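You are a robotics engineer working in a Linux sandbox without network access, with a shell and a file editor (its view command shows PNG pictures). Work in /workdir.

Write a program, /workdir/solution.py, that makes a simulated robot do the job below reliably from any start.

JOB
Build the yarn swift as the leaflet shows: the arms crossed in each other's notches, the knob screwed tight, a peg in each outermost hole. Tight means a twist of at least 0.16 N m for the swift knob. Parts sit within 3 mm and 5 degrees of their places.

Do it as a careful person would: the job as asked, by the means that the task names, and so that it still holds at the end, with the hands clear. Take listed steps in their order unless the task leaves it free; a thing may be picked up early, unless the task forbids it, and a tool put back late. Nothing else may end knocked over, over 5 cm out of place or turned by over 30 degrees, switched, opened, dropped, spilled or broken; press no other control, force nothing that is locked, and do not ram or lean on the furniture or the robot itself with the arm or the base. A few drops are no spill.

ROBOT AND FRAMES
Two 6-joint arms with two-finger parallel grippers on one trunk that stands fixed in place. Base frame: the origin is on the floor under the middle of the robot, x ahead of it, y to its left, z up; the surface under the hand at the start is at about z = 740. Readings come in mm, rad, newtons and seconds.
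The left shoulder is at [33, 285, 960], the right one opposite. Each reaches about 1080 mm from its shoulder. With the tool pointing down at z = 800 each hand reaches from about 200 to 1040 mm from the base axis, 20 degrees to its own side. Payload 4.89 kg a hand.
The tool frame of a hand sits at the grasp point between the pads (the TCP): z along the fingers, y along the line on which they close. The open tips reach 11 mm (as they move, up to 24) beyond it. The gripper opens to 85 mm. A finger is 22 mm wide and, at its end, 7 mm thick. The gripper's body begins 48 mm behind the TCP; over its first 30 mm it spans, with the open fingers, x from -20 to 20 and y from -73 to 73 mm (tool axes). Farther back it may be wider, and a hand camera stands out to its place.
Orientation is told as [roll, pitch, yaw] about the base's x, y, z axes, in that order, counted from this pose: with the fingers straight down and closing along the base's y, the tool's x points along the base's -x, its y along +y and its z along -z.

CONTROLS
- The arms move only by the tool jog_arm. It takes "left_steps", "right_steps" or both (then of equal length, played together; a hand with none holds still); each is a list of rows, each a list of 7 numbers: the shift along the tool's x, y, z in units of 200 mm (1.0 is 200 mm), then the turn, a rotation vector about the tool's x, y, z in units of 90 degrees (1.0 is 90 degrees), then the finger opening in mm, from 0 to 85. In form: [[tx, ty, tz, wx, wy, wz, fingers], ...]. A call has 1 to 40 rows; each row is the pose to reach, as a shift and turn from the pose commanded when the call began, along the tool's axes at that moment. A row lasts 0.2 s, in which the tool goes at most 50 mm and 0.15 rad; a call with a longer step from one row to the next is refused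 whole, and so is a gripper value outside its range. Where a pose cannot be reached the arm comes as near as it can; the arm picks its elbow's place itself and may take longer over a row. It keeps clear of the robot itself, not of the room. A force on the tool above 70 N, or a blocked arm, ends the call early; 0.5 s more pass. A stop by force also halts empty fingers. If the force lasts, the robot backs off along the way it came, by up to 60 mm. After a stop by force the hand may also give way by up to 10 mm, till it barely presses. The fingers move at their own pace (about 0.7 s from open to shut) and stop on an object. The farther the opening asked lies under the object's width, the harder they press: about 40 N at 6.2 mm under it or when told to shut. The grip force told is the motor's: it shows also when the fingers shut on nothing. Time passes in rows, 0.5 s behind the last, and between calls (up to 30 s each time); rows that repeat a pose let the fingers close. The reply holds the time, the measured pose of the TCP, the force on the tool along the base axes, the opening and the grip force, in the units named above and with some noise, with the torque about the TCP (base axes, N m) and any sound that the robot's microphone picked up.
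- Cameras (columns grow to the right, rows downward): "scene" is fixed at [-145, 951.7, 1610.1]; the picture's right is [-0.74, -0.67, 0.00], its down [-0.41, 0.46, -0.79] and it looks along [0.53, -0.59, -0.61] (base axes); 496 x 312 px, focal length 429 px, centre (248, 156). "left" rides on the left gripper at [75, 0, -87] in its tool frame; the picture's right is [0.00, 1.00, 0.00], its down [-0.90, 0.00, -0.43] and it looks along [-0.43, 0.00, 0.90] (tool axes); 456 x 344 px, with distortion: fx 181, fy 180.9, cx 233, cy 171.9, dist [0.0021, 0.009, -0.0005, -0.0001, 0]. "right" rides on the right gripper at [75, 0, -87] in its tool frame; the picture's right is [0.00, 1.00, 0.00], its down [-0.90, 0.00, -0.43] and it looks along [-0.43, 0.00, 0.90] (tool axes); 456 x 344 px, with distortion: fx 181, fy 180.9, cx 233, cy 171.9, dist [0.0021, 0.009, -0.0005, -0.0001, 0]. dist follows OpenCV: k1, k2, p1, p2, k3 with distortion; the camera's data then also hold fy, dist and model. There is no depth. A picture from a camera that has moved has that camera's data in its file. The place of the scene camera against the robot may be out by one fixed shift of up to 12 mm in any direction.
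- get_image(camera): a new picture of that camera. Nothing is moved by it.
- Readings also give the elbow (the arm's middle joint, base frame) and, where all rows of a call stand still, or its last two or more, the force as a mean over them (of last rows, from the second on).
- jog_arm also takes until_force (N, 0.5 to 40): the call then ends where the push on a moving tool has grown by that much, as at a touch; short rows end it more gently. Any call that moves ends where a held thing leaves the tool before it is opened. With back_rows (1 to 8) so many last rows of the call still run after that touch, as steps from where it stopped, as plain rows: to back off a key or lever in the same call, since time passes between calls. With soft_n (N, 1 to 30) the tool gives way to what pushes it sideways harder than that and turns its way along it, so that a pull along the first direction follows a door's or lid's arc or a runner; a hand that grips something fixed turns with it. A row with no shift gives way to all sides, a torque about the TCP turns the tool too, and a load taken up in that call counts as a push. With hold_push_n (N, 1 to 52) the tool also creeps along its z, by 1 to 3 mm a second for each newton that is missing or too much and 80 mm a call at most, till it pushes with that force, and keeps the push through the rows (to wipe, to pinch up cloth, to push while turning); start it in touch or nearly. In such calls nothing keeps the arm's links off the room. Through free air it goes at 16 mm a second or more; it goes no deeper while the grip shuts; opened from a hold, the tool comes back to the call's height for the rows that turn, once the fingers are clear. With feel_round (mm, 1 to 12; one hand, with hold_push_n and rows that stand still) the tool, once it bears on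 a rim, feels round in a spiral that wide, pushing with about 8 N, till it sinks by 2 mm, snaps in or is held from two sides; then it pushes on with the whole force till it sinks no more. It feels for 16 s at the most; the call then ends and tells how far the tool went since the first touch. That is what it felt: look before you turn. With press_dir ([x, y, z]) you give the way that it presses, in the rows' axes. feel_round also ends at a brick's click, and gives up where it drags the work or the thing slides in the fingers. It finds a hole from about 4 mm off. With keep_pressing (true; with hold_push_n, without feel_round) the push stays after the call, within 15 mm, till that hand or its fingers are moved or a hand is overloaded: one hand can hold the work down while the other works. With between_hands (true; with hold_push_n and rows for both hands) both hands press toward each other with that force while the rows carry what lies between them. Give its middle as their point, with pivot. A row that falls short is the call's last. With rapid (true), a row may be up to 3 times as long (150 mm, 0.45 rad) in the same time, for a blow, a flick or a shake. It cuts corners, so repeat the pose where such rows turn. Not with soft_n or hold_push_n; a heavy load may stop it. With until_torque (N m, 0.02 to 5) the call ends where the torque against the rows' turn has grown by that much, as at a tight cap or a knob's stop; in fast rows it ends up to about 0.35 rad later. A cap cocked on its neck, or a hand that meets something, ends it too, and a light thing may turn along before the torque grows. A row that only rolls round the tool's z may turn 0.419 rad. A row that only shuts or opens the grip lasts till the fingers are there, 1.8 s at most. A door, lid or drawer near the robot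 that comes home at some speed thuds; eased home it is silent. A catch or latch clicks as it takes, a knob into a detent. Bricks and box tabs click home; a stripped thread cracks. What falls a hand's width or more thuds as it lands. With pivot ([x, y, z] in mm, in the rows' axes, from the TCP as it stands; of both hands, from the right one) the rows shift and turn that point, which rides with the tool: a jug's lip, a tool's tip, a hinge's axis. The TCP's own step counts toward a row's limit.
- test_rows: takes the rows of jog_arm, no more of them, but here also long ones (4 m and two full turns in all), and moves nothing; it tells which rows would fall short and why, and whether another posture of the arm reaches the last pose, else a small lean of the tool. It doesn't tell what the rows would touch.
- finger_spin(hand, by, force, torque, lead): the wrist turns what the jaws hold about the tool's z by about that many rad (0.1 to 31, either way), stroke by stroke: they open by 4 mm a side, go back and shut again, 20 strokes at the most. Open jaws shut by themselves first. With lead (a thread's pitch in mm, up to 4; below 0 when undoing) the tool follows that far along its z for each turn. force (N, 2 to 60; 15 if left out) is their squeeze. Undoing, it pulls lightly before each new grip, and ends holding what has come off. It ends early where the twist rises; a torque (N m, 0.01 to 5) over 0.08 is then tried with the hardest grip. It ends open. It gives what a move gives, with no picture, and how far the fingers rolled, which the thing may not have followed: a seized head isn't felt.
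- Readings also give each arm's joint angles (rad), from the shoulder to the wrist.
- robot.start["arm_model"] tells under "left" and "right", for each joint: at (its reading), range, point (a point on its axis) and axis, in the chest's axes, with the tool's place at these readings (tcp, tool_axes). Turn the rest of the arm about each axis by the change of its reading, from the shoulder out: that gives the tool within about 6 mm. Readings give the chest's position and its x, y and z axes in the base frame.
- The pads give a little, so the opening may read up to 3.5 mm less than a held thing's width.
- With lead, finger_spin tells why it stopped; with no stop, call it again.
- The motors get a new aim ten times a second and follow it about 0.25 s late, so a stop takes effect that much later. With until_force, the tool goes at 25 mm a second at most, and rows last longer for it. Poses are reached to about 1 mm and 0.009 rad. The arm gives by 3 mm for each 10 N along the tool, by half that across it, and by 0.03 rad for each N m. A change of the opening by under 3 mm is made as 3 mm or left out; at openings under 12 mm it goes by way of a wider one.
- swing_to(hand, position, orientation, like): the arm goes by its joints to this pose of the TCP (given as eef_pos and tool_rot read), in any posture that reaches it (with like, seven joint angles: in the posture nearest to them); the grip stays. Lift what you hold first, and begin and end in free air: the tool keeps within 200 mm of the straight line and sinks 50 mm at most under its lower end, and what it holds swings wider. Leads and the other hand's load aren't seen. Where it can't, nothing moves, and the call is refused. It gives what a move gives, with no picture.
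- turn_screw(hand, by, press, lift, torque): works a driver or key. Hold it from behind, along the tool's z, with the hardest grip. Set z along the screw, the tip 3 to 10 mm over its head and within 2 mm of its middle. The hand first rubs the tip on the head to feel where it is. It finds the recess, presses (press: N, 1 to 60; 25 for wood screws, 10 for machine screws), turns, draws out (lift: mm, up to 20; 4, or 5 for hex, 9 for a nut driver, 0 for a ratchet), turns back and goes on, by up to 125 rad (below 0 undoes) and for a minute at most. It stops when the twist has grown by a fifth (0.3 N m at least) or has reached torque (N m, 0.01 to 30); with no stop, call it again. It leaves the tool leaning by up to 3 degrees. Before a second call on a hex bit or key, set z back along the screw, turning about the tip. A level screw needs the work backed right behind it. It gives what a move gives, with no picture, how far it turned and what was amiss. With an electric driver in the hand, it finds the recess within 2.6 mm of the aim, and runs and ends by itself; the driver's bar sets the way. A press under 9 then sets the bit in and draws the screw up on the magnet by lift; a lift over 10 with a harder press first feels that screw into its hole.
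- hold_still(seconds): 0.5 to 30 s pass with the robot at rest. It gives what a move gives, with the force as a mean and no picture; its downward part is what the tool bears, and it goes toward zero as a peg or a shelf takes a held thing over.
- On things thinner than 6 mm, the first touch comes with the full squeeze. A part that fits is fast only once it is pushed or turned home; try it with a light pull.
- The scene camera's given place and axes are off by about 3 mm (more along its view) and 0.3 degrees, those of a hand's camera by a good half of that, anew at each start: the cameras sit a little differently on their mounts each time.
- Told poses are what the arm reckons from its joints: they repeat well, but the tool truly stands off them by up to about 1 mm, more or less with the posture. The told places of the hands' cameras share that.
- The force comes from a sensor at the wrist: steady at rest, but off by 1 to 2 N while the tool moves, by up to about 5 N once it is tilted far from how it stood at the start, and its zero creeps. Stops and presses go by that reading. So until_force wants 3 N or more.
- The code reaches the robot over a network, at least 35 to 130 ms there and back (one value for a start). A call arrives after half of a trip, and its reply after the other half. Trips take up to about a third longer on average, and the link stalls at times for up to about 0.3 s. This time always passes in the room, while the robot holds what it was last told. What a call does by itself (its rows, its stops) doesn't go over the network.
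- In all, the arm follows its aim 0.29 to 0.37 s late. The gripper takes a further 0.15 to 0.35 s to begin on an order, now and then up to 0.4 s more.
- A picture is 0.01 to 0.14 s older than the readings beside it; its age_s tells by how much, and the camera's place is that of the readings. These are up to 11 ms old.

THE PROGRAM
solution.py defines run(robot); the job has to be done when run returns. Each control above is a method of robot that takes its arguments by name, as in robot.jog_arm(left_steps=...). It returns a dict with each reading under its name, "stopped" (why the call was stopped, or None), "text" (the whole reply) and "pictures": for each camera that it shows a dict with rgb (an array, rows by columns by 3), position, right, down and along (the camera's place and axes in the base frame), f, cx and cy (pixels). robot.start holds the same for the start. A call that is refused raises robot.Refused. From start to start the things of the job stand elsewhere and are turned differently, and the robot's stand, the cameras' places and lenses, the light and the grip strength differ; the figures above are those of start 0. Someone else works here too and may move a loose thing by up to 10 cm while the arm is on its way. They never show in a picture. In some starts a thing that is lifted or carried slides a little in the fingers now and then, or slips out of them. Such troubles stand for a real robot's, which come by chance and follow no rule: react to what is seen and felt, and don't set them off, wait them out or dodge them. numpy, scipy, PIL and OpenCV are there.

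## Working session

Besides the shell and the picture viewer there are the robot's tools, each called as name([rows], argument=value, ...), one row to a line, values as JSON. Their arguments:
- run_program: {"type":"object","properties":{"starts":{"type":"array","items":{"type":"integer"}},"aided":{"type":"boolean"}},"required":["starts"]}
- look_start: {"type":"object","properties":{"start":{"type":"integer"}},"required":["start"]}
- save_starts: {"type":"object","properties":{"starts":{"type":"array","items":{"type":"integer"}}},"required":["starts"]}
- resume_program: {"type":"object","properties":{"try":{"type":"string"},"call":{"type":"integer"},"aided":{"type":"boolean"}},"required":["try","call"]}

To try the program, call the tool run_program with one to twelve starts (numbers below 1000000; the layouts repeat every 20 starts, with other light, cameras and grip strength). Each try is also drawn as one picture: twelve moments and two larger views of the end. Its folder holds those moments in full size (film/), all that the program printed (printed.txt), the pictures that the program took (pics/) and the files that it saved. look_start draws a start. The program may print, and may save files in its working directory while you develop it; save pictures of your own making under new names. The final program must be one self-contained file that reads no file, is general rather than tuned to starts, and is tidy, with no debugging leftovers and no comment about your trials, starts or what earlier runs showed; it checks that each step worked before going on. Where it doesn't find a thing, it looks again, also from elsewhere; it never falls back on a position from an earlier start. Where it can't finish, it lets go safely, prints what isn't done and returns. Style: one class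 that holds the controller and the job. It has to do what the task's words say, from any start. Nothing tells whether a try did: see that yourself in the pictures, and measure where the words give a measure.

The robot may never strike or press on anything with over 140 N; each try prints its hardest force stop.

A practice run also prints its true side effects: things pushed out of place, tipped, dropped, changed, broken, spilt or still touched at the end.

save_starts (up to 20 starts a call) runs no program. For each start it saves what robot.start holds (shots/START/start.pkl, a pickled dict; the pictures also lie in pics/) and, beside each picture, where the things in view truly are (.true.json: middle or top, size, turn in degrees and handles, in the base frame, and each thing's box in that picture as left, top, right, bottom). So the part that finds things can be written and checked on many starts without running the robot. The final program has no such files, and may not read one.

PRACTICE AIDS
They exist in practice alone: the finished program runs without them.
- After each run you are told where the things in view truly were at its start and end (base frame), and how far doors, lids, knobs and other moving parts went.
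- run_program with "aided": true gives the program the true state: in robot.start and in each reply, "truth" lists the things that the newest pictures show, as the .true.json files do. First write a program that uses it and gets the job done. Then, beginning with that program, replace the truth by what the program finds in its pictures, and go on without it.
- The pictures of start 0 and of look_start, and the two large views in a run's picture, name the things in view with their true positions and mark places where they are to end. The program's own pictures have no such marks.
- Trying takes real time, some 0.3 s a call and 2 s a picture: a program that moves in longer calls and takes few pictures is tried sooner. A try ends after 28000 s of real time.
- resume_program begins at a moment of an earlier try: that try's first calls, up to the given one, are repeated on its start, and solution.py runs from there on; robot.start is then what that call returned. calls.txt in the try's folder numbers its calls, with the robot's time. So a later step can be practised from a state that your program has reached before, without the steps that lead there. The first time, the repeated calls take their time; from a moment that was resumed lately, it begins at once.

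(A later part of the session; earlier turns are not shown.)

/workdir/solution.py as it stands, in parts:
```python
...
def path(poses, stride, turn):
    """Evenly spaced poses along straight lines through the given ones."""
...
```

View /workdir/dev/a.png

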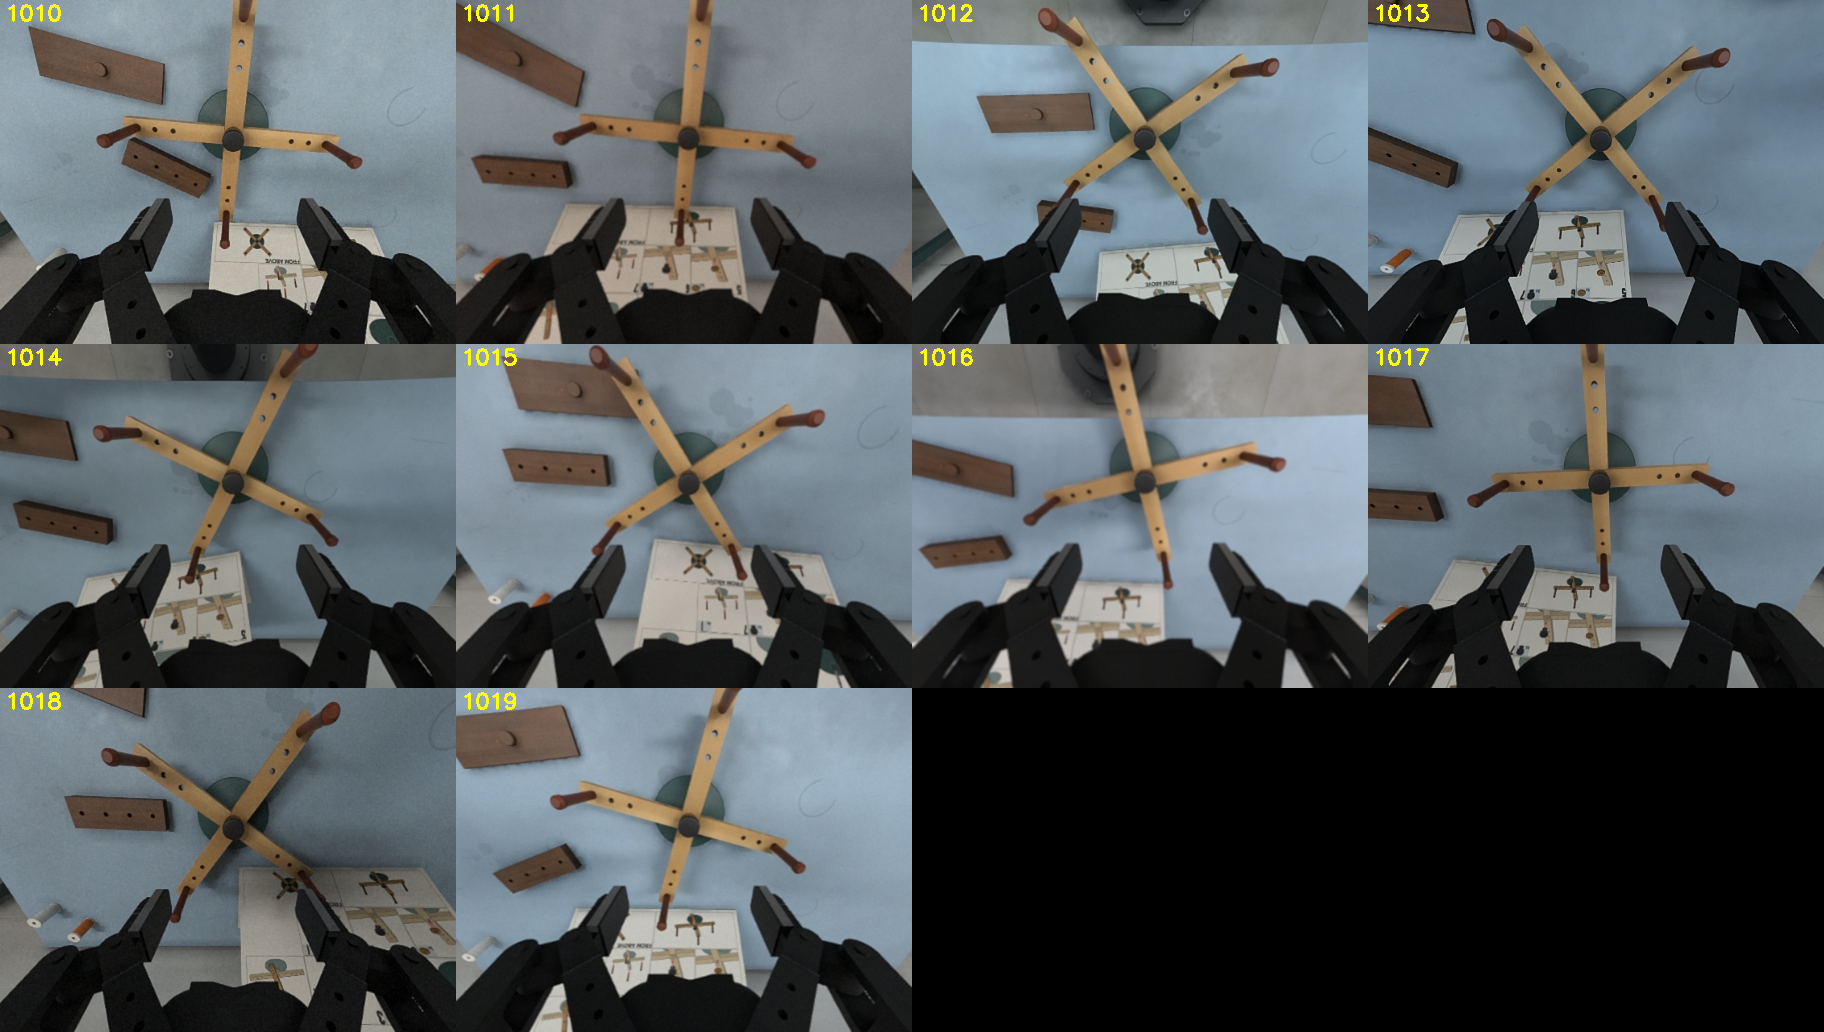

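```bash
cd /workdir && for d in runs/041_* runs/042_*; do echo "$d pics=$(ls $d/pics/*.png | wc -l) calls=$(wc -l < $d/calls.txt)"; done; ls runs/042_start1013; head -20 runs/042_start1013/calls.txt; cat dev/t_last.py
```

```text
runs/041_start1000 pics=72 calls=362
runs/041_start1001 pics=70 calls=350
runs/041_start1002 pics=71 calls=354
runs/041_start1003 pics=86 calls=429
runs/041_start1004 pics=79 calls=396
runs/041_start1005 pics=66 calls=327
runs/041_start1006 pics=66 calls=326
runs/041_start1007 pics=74 calls=369
runs/041_start1008 pics=67 calls=331
runs/041_start1009 pics=86 calls=424
runs/042_start1010 pics=77 calls=385
runs/042_start1011 pics=71 calls=358
runs/042_start1012 pics=77 calls=384
runs/042_start1013 pics=80 calls=647
runs/042_start1014 pics=73 calls=675
runs/042_start1015 pics=66 calls=324
runs/042_start1016 pics=73 calls=359
runs/042_start1017 pics=84 calls=423
runs/042_start1018 pics=66 calls=324
runs/042_start1019 pics=66 calls=322
calls.txt
film
film.png
pics
printed.txt
solution.py
1 1.1 s jog_arm
2 2.2 s jog_arm
3 4.3 s jog_arm
4 4.4 s get_image
5 6.3 s jog_arm
6 6.4 s get_image
7 8.5 s jog_arm
8 8.6 s get_image
9 10.5 s jog_arm
10 10.7 s get_image
11 20.3 s test_rows
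12 23.8 s jog_arm
13 23.9 s test_rows
14 24.1 s test_rows
15 27.4 s jog_arm
16 27.5 s get_image
17 28.1 s test_rows
18 29.4 s jog_arm
19 29.6 s get_image
20 29.7 s test_rows
import sys,glob,cv2,numpy as np
ims=[]
for d in sorted(glob.glob(f'/workdir/runs/{sys.argv[1]}_start*')):
    f=sorted(glob.glob(d+'/pics/*.png'))[-int(sys.argv[2])]; im=cv2.imread(f)
    cv2.putText(im,d.split('start')[1],(5,20),0,.7,(0,255,255),2); ims.append(im)
while len(ims)%4: ims.append(ims[0]*0)
cv2.imwrite('/workdir/dev/a.png',np.vstack([np.hstack(ims[i:i+4]) for i in range(0,len(ims),4)]))
```

```bash
cd /workdir && cat > dev/t_sheet.py <<'E'
import sys,glob,cv2,numpy as np,os
d=glob.glob(f'/workdir/runs/04[12]_start{sys.argv[1]}')[0]
fs=sorted(glob.glob(d+'/pics/*.png'))
a=int(sys.argv[3]) if len(sys.argv)>3 else 0
b=int(sys.argv[4]) if len(sys.argv)>4 else len(fs)
n=int(sys.argv[5]) if len(sys.argv)>5 else 10
w=1900//n; h=int(w*344/456)
ims=[]
for f in fs[a:b]:
    im=cv2.resize(cv2.imread(f),(w,h),interpolation=cv2.INTER_AREA)
    cv2.putText(im,os.path.basename(f)[:-4],(3,12),0,.42,(0,255,255),1); ims.append(im)
while len(ims)%n: ims.append(ims[0]*0)
cv2.imwrite(sys.argv[2],np.vstack([np.hstack(ims[i:i+n]) for i in range(0,len(ims),n)]))
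E
for s in 1013 1017 1014 1010 1012 1003 1009 1004; do python3 dev/t_sheet.py $s dev/s$s.png; done
for s in 1013 1014 1015; do echo $s; awk '{print $4}' runs/042_start$s/calls.txt | sort | uniq -c; done; diff solution.py runs/042_start1013/solution.py && echo same
```

```text
1013
      5 finger_spin
     77 get_image
    186 jog_arm
    379 test_rows
1014
      5 finger_spin
     70 get_image
    156 jog_arm
    444 test_rows
1015
      5 finger_spin
     63 get_image
    145 jog_arm
    111 test_rows
same
```

View /workdir/dev/s1017.png

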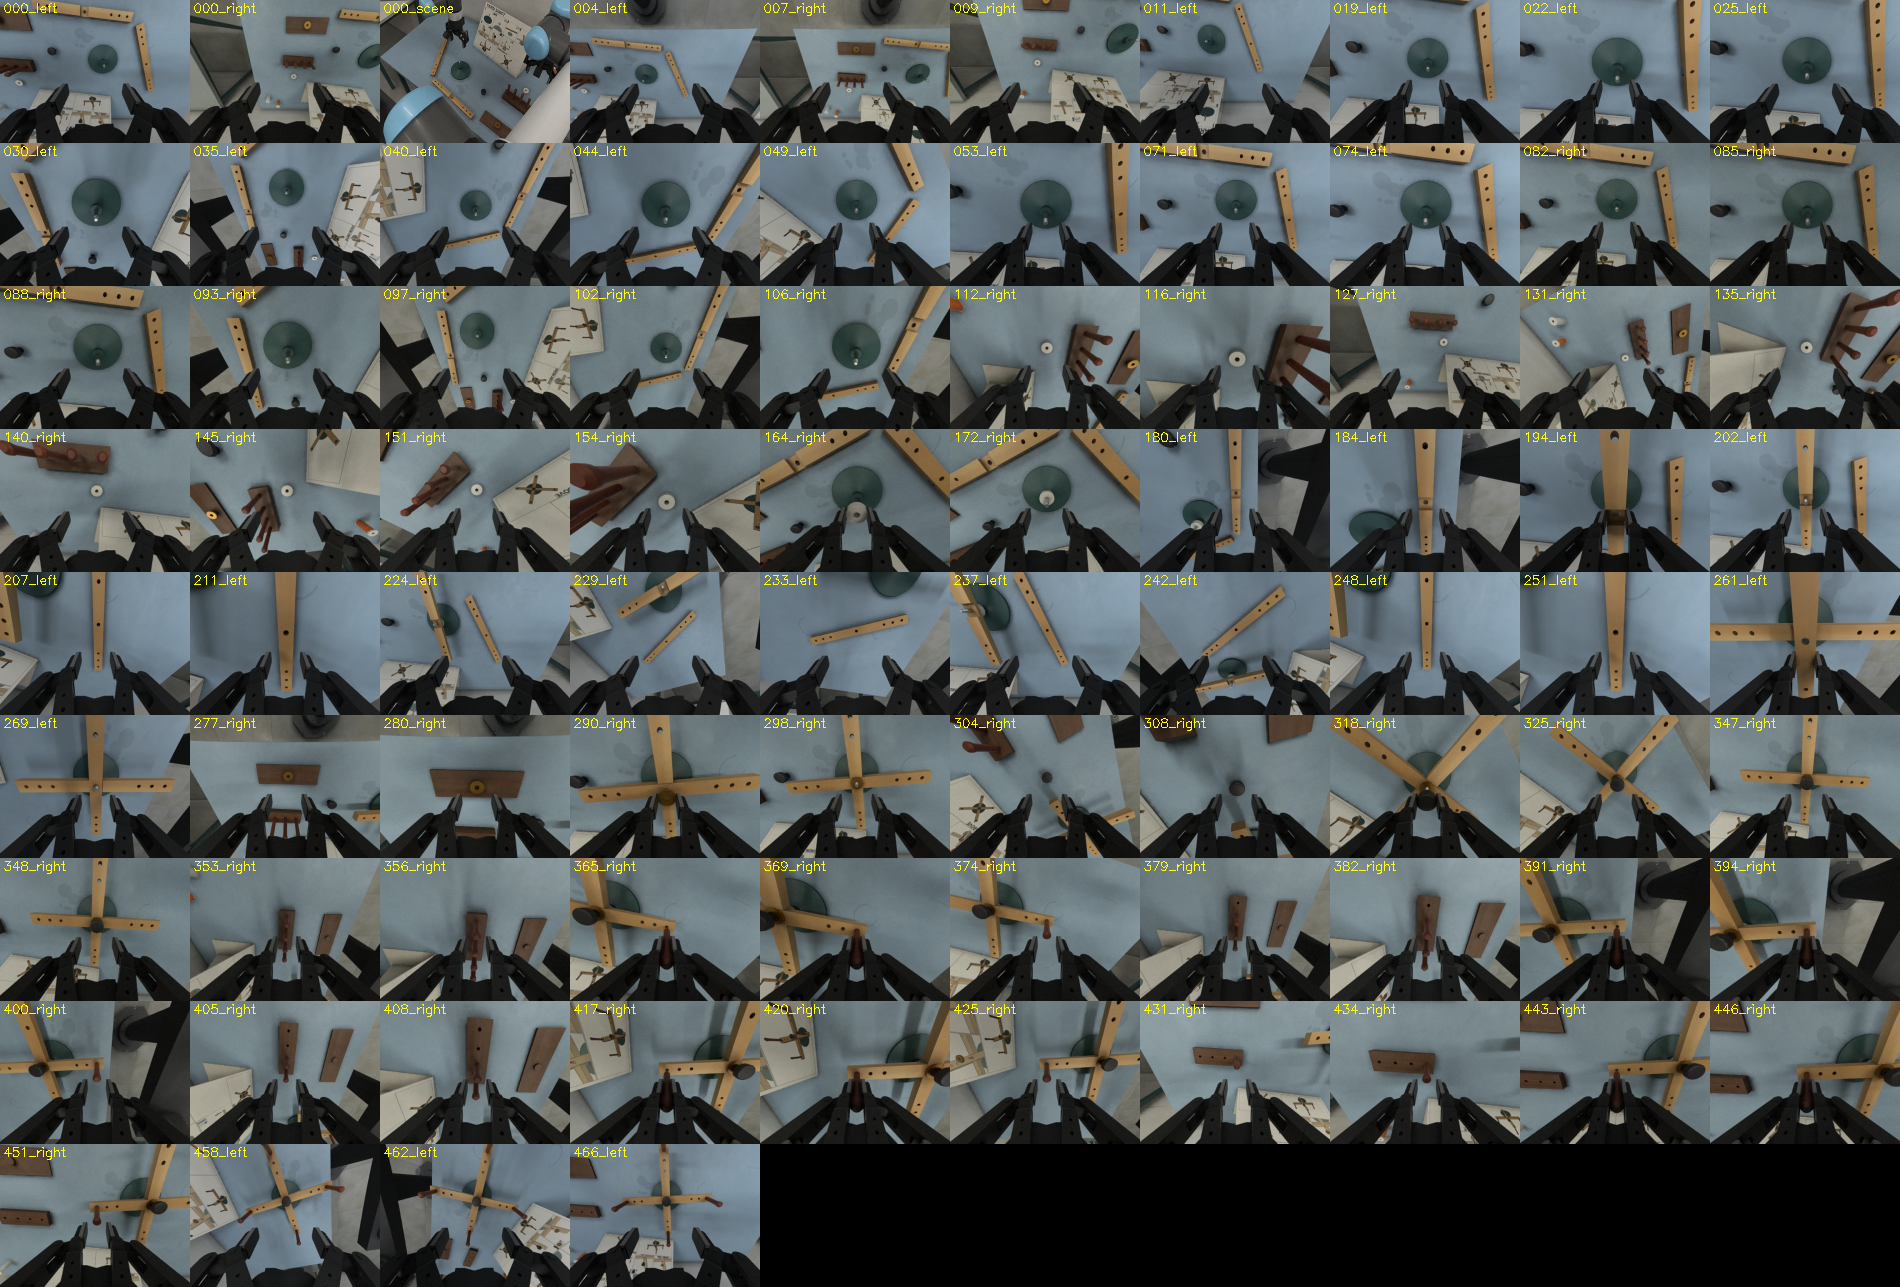

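View /workdir/dev/s1013.png

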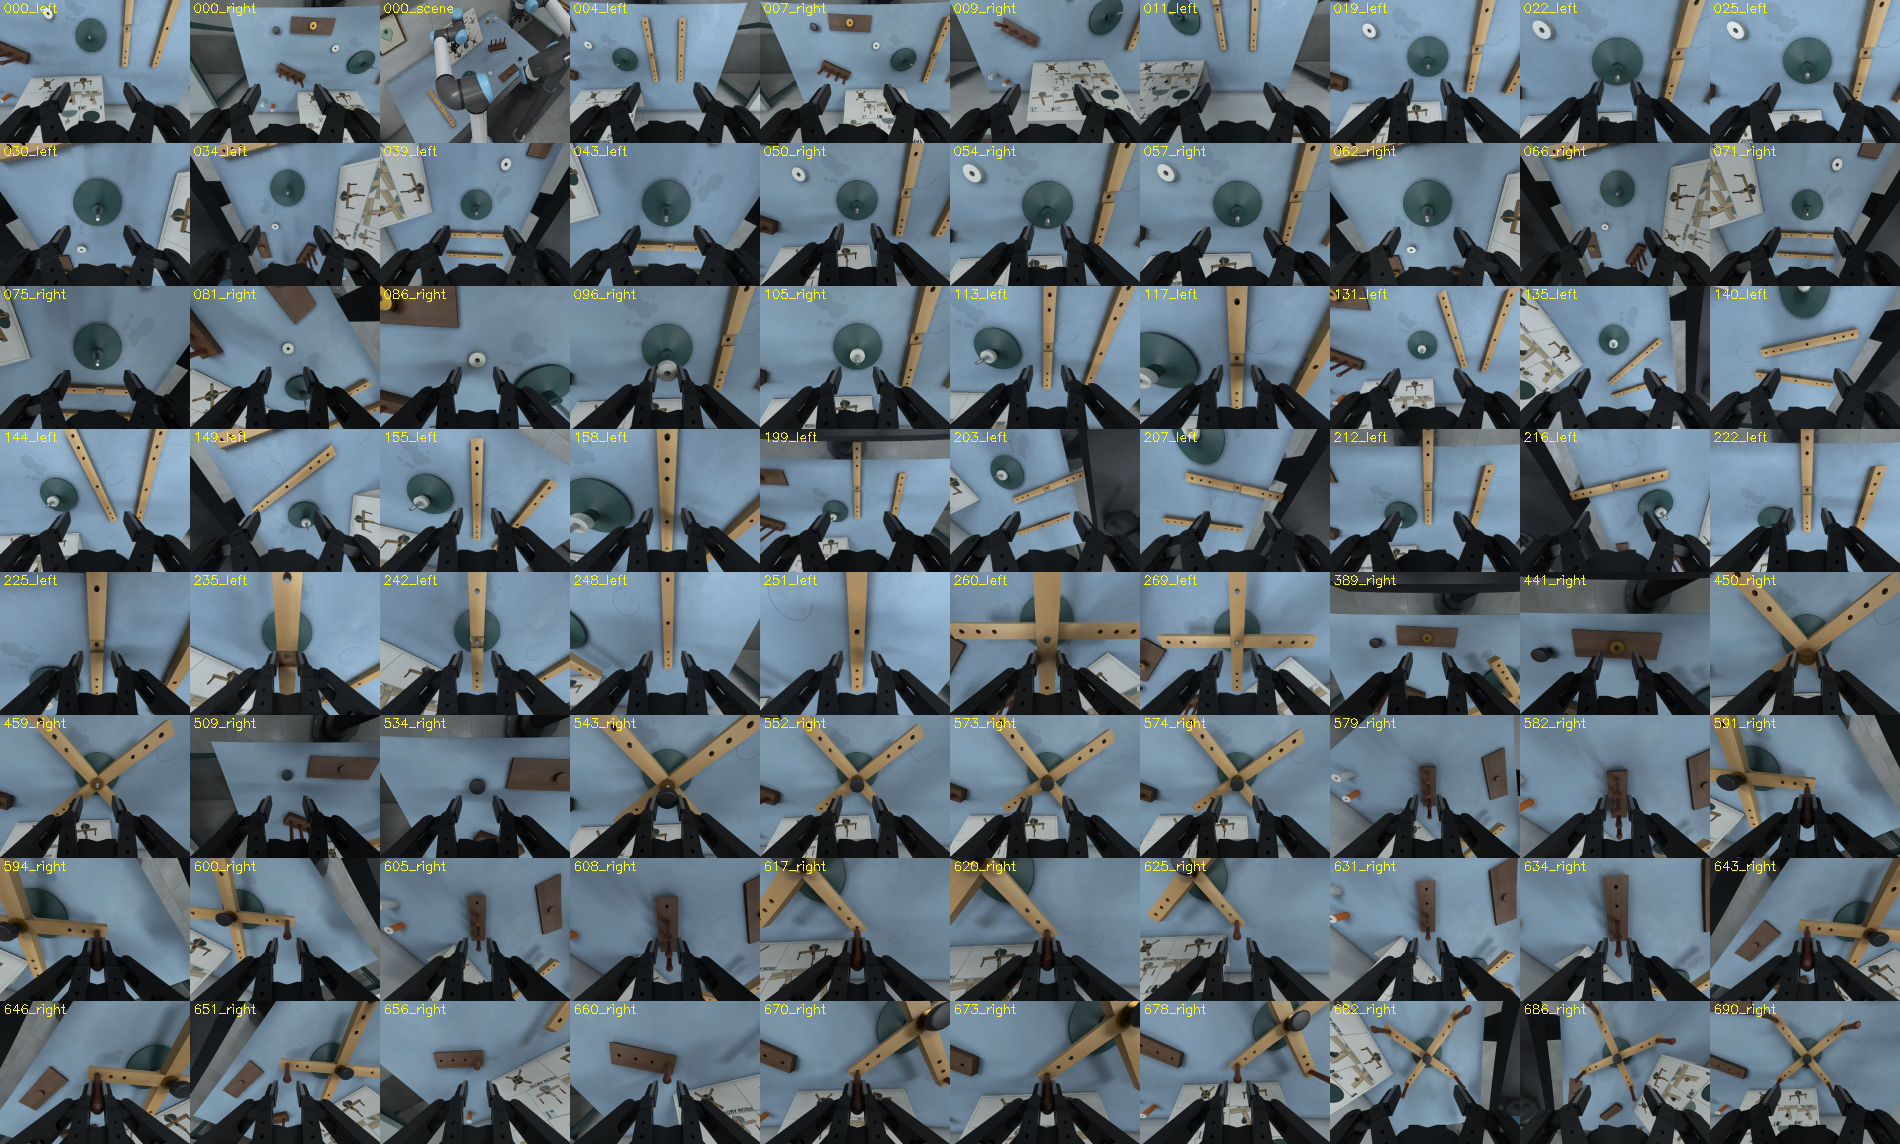

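View /workdir/dev/s1014.png

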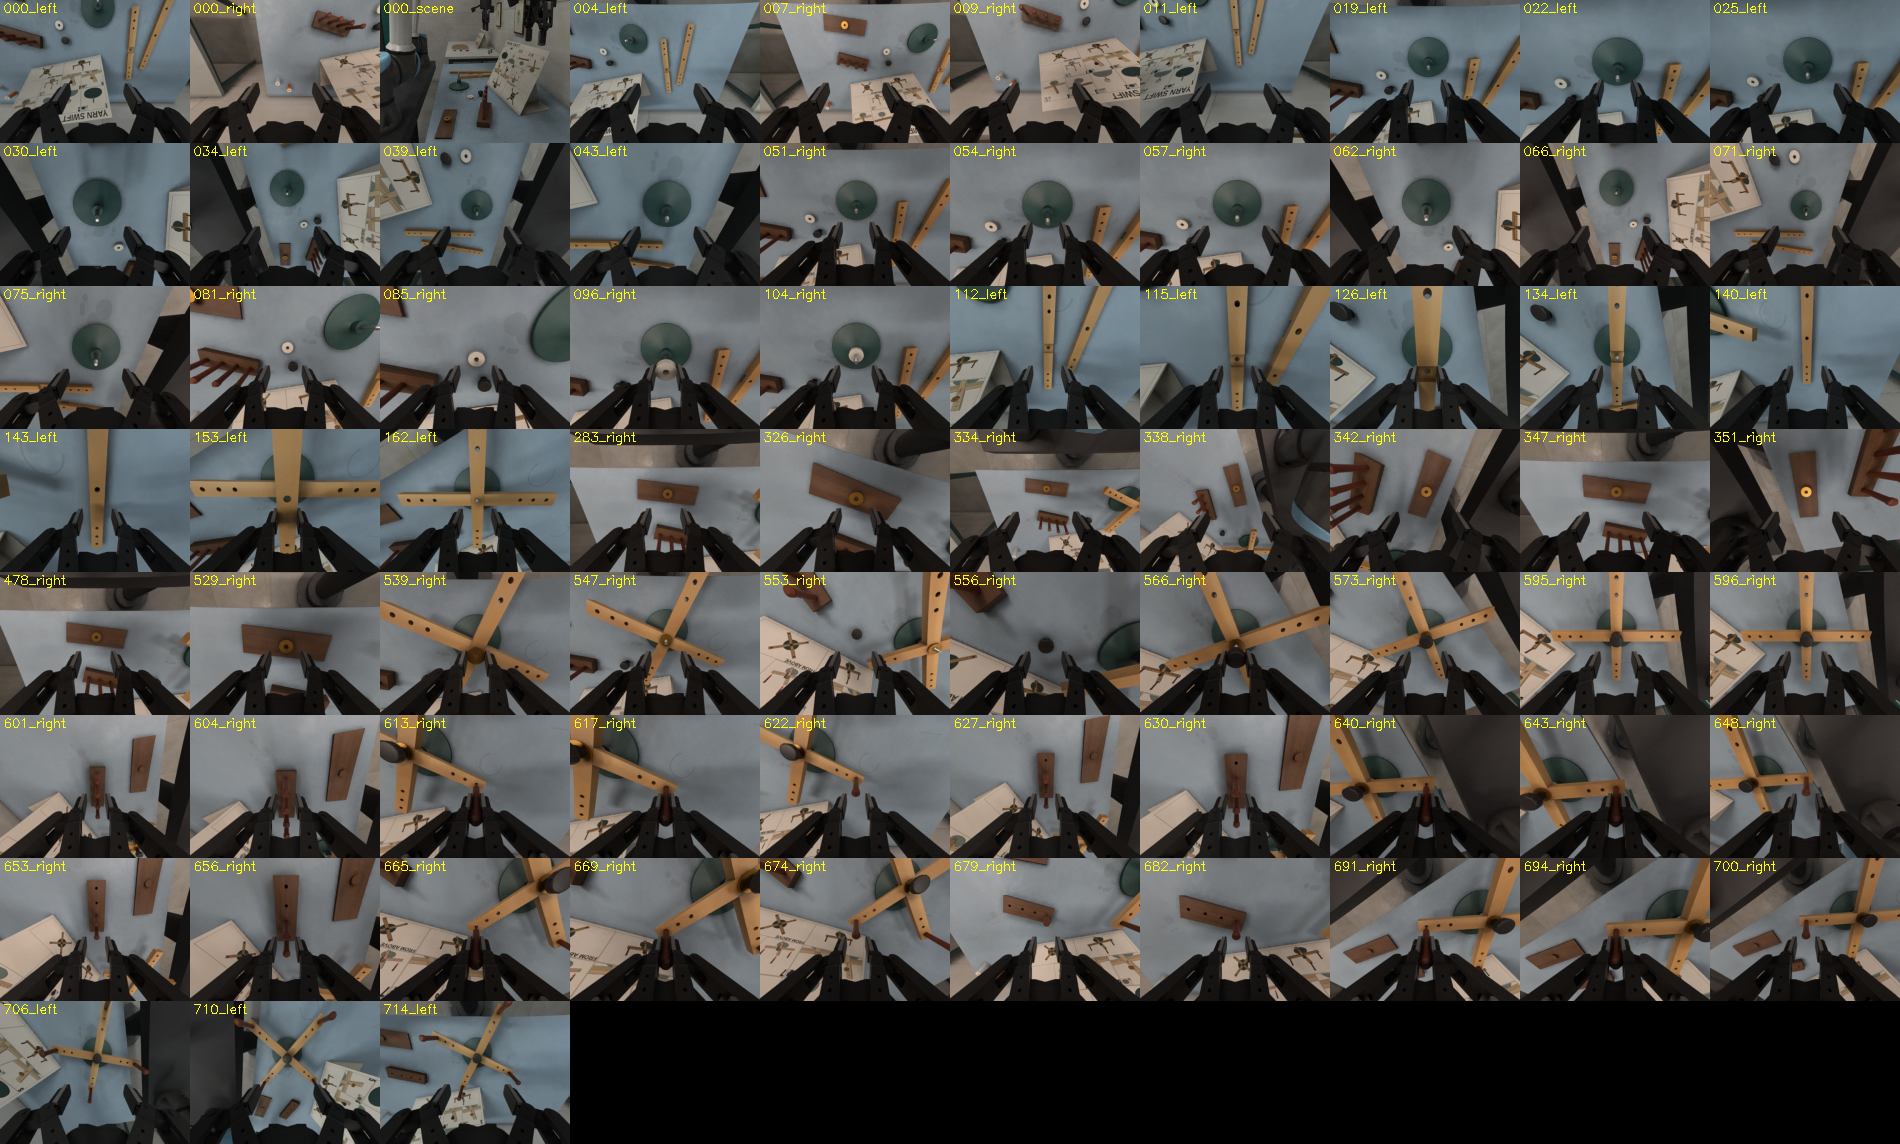

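View /workdir/dev/s1010.png

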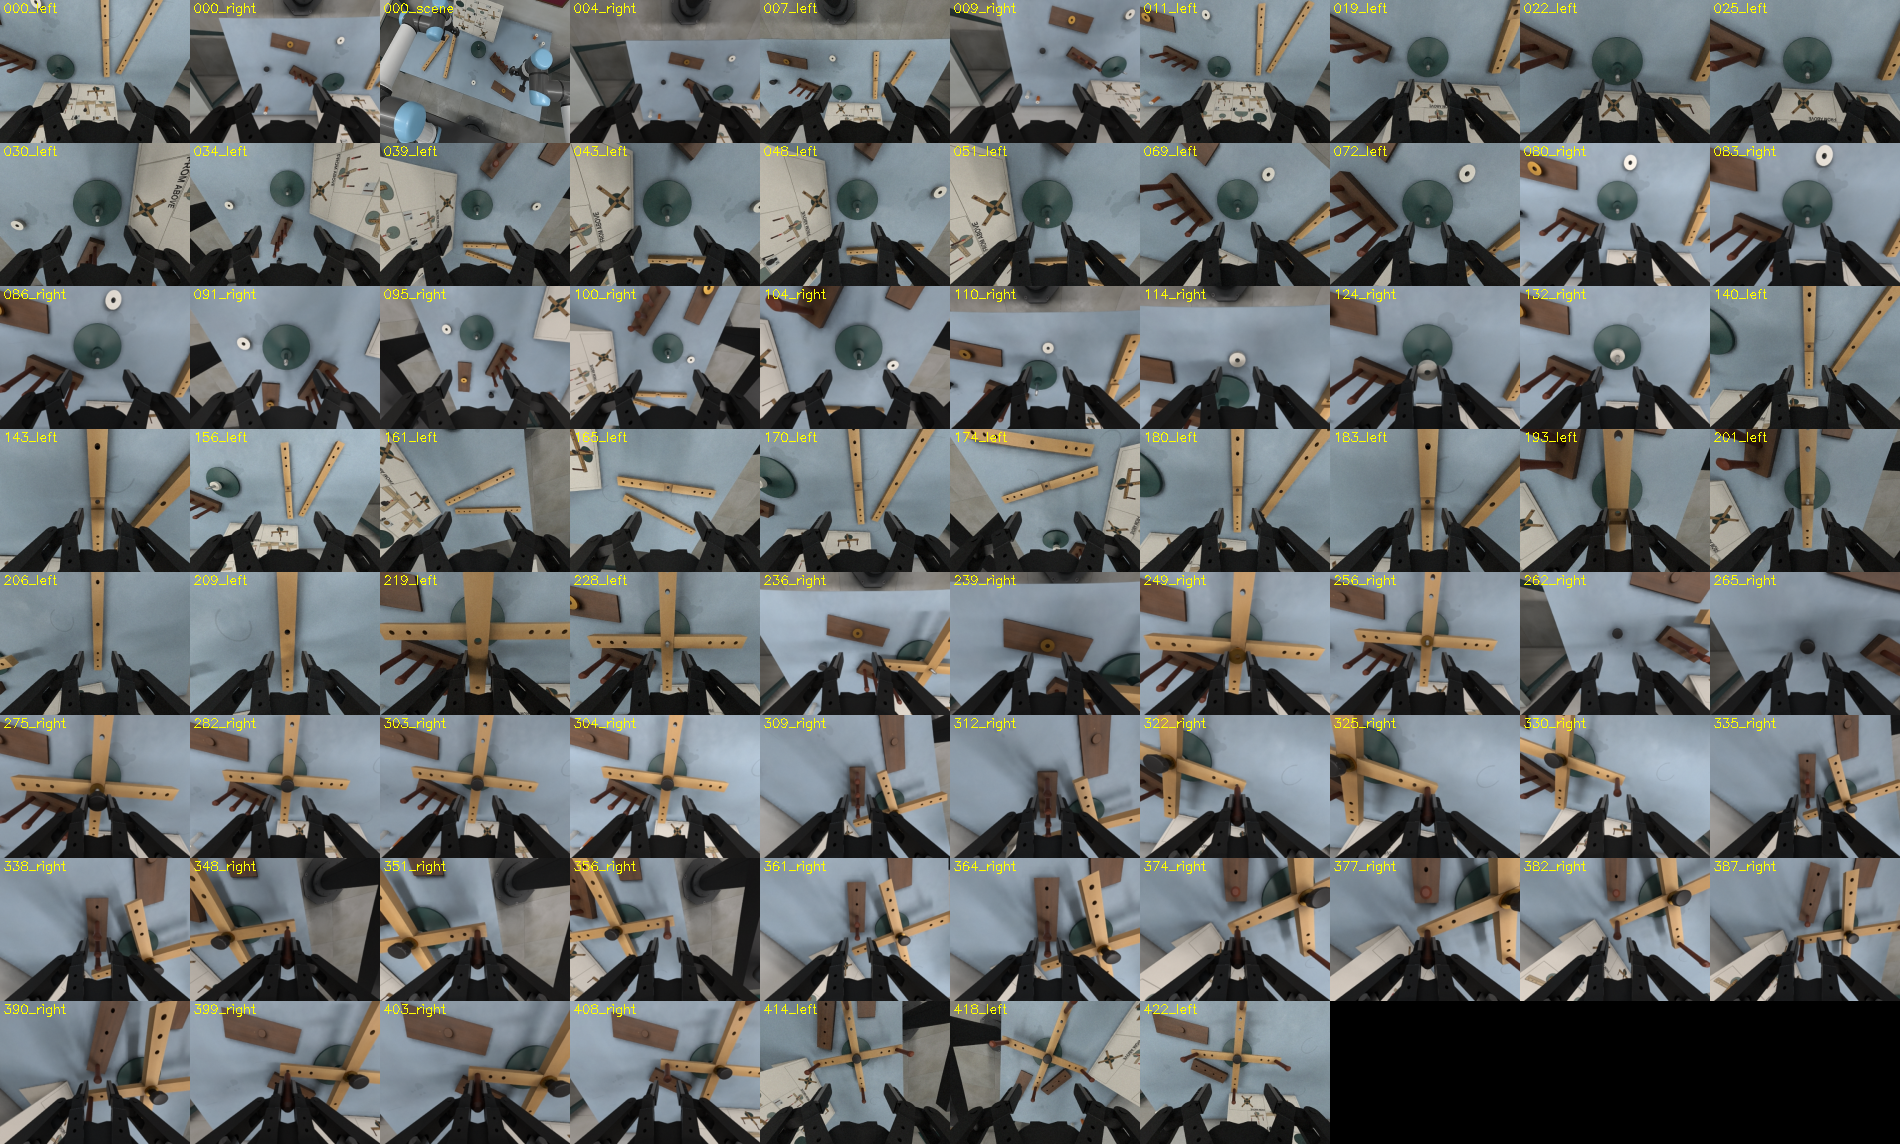

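View /workdir/dev/s1012.png

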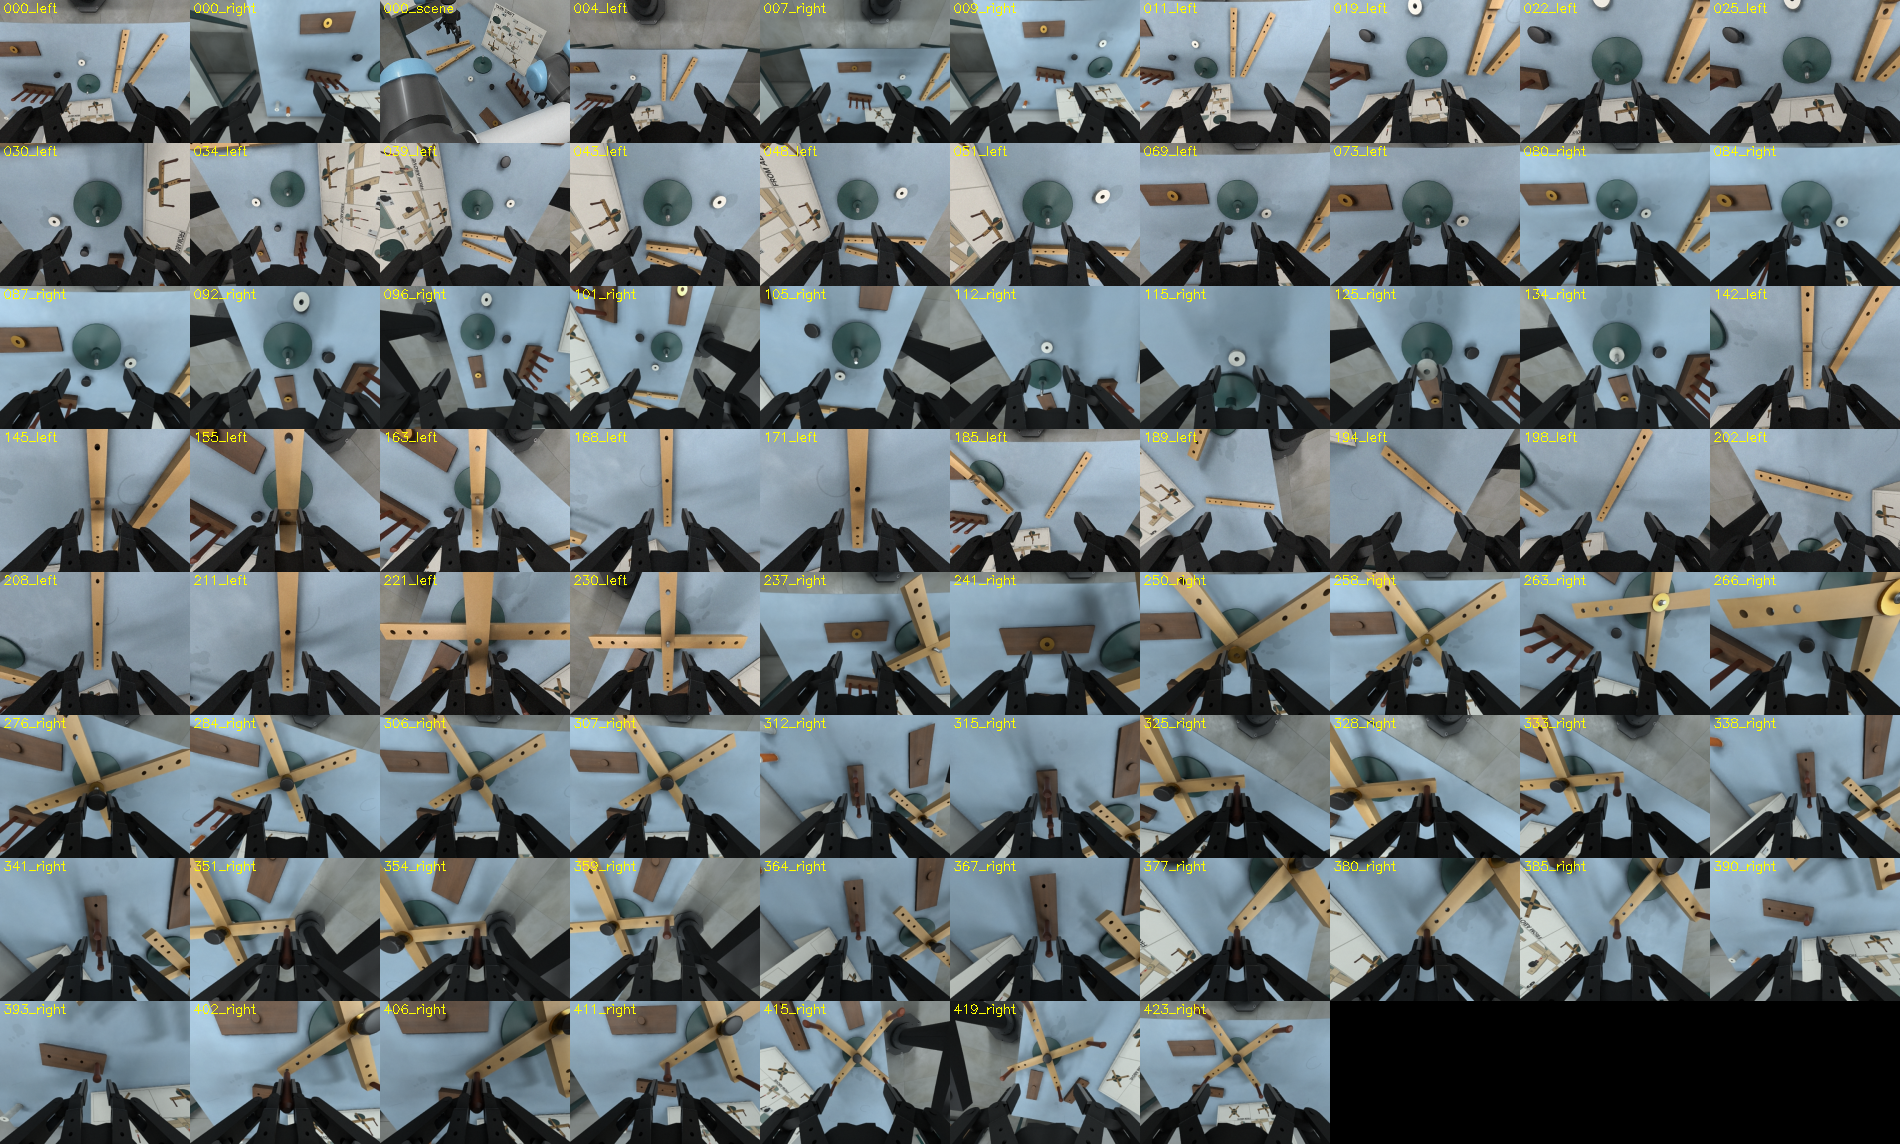

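```bash
cd /workdir && for s in 1011 1016 1000 1001 1002 1007; do python3 dev/t_sheet.py $s dev/s$s.png; done; sed -n 1,40p solution.py
```

```text
"""Builds the yarn swift: foot, bush, two crossed arms, washer, knob and four pegs.

Things are found by their colours in the hand cameras' pictures and measured by fitting their
outlines. Each part is lowered onto its seat by touch and checked in a picture afterwards.

Lengths are mm, angles rad. A pose is a 4 x 4 matrix in the base frame; a thing's own
origin is the middle of its underside. The "lower" arm has its notch up, the "upper" one down.
"""
from contextlib import suppress
from itertools import product
from types import SimpleNamespace as Record

import cv2
import numpy as np
from scipy.spatial import ConvexHull, cKDTree
from scipy.spatial.transform import Rotation

TABLE = 740.0
UP = np.array([0.0, 0.0, 1.0])
DOWN = np.diag([-1.0, 1.0, -1.0, 1.0])

# Lightness, redness and greenness against the table top, each as (low, high).
COLOURS = {
    "table": ((-0.4, 0.4), (-0.1, 0.08), (-0.03, 0.03)),
    "green": ((-1.6, -0.35), (-0.45, 0.05), (0.08, 0.4)),
    "white": ((0.1, 1.2), (0.12, 0.4), (-0.05, 0.03)),
    "grey": ((-1.0, 1.2), (0.14, 0.4), (-0.05, 0.03)),
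    "beech": ((-0.6, 0.6), (0.55, 1.2), (0.015, 0.14)),
    "brass": ((-1.5, 0.7), (0.65, 2.0), (0.14, 0.5)),
    "black": ((-2.2, -0.45), (0.11, 0.35), (-0.07, 0.01)),
    "red": ((-2.0, -0.3), (0.55, 1.5), (-0.4, -0.1)),
    "brown": ((-1.6, -0.25), (0.45, 1.2), (-0.1, 0.0)),
    "paper": ((-0.35, 0.6), (0.17, 0.45), (-0.05, 0.03)),
}
COLOUR_SLACK = np.array([0.15, 0.07, 0.03], np.float32)


# ---------------------------------------------------------------- geometry

def pose_of(position=(0, 0, 0), turn=(0, 0, 0)):
```

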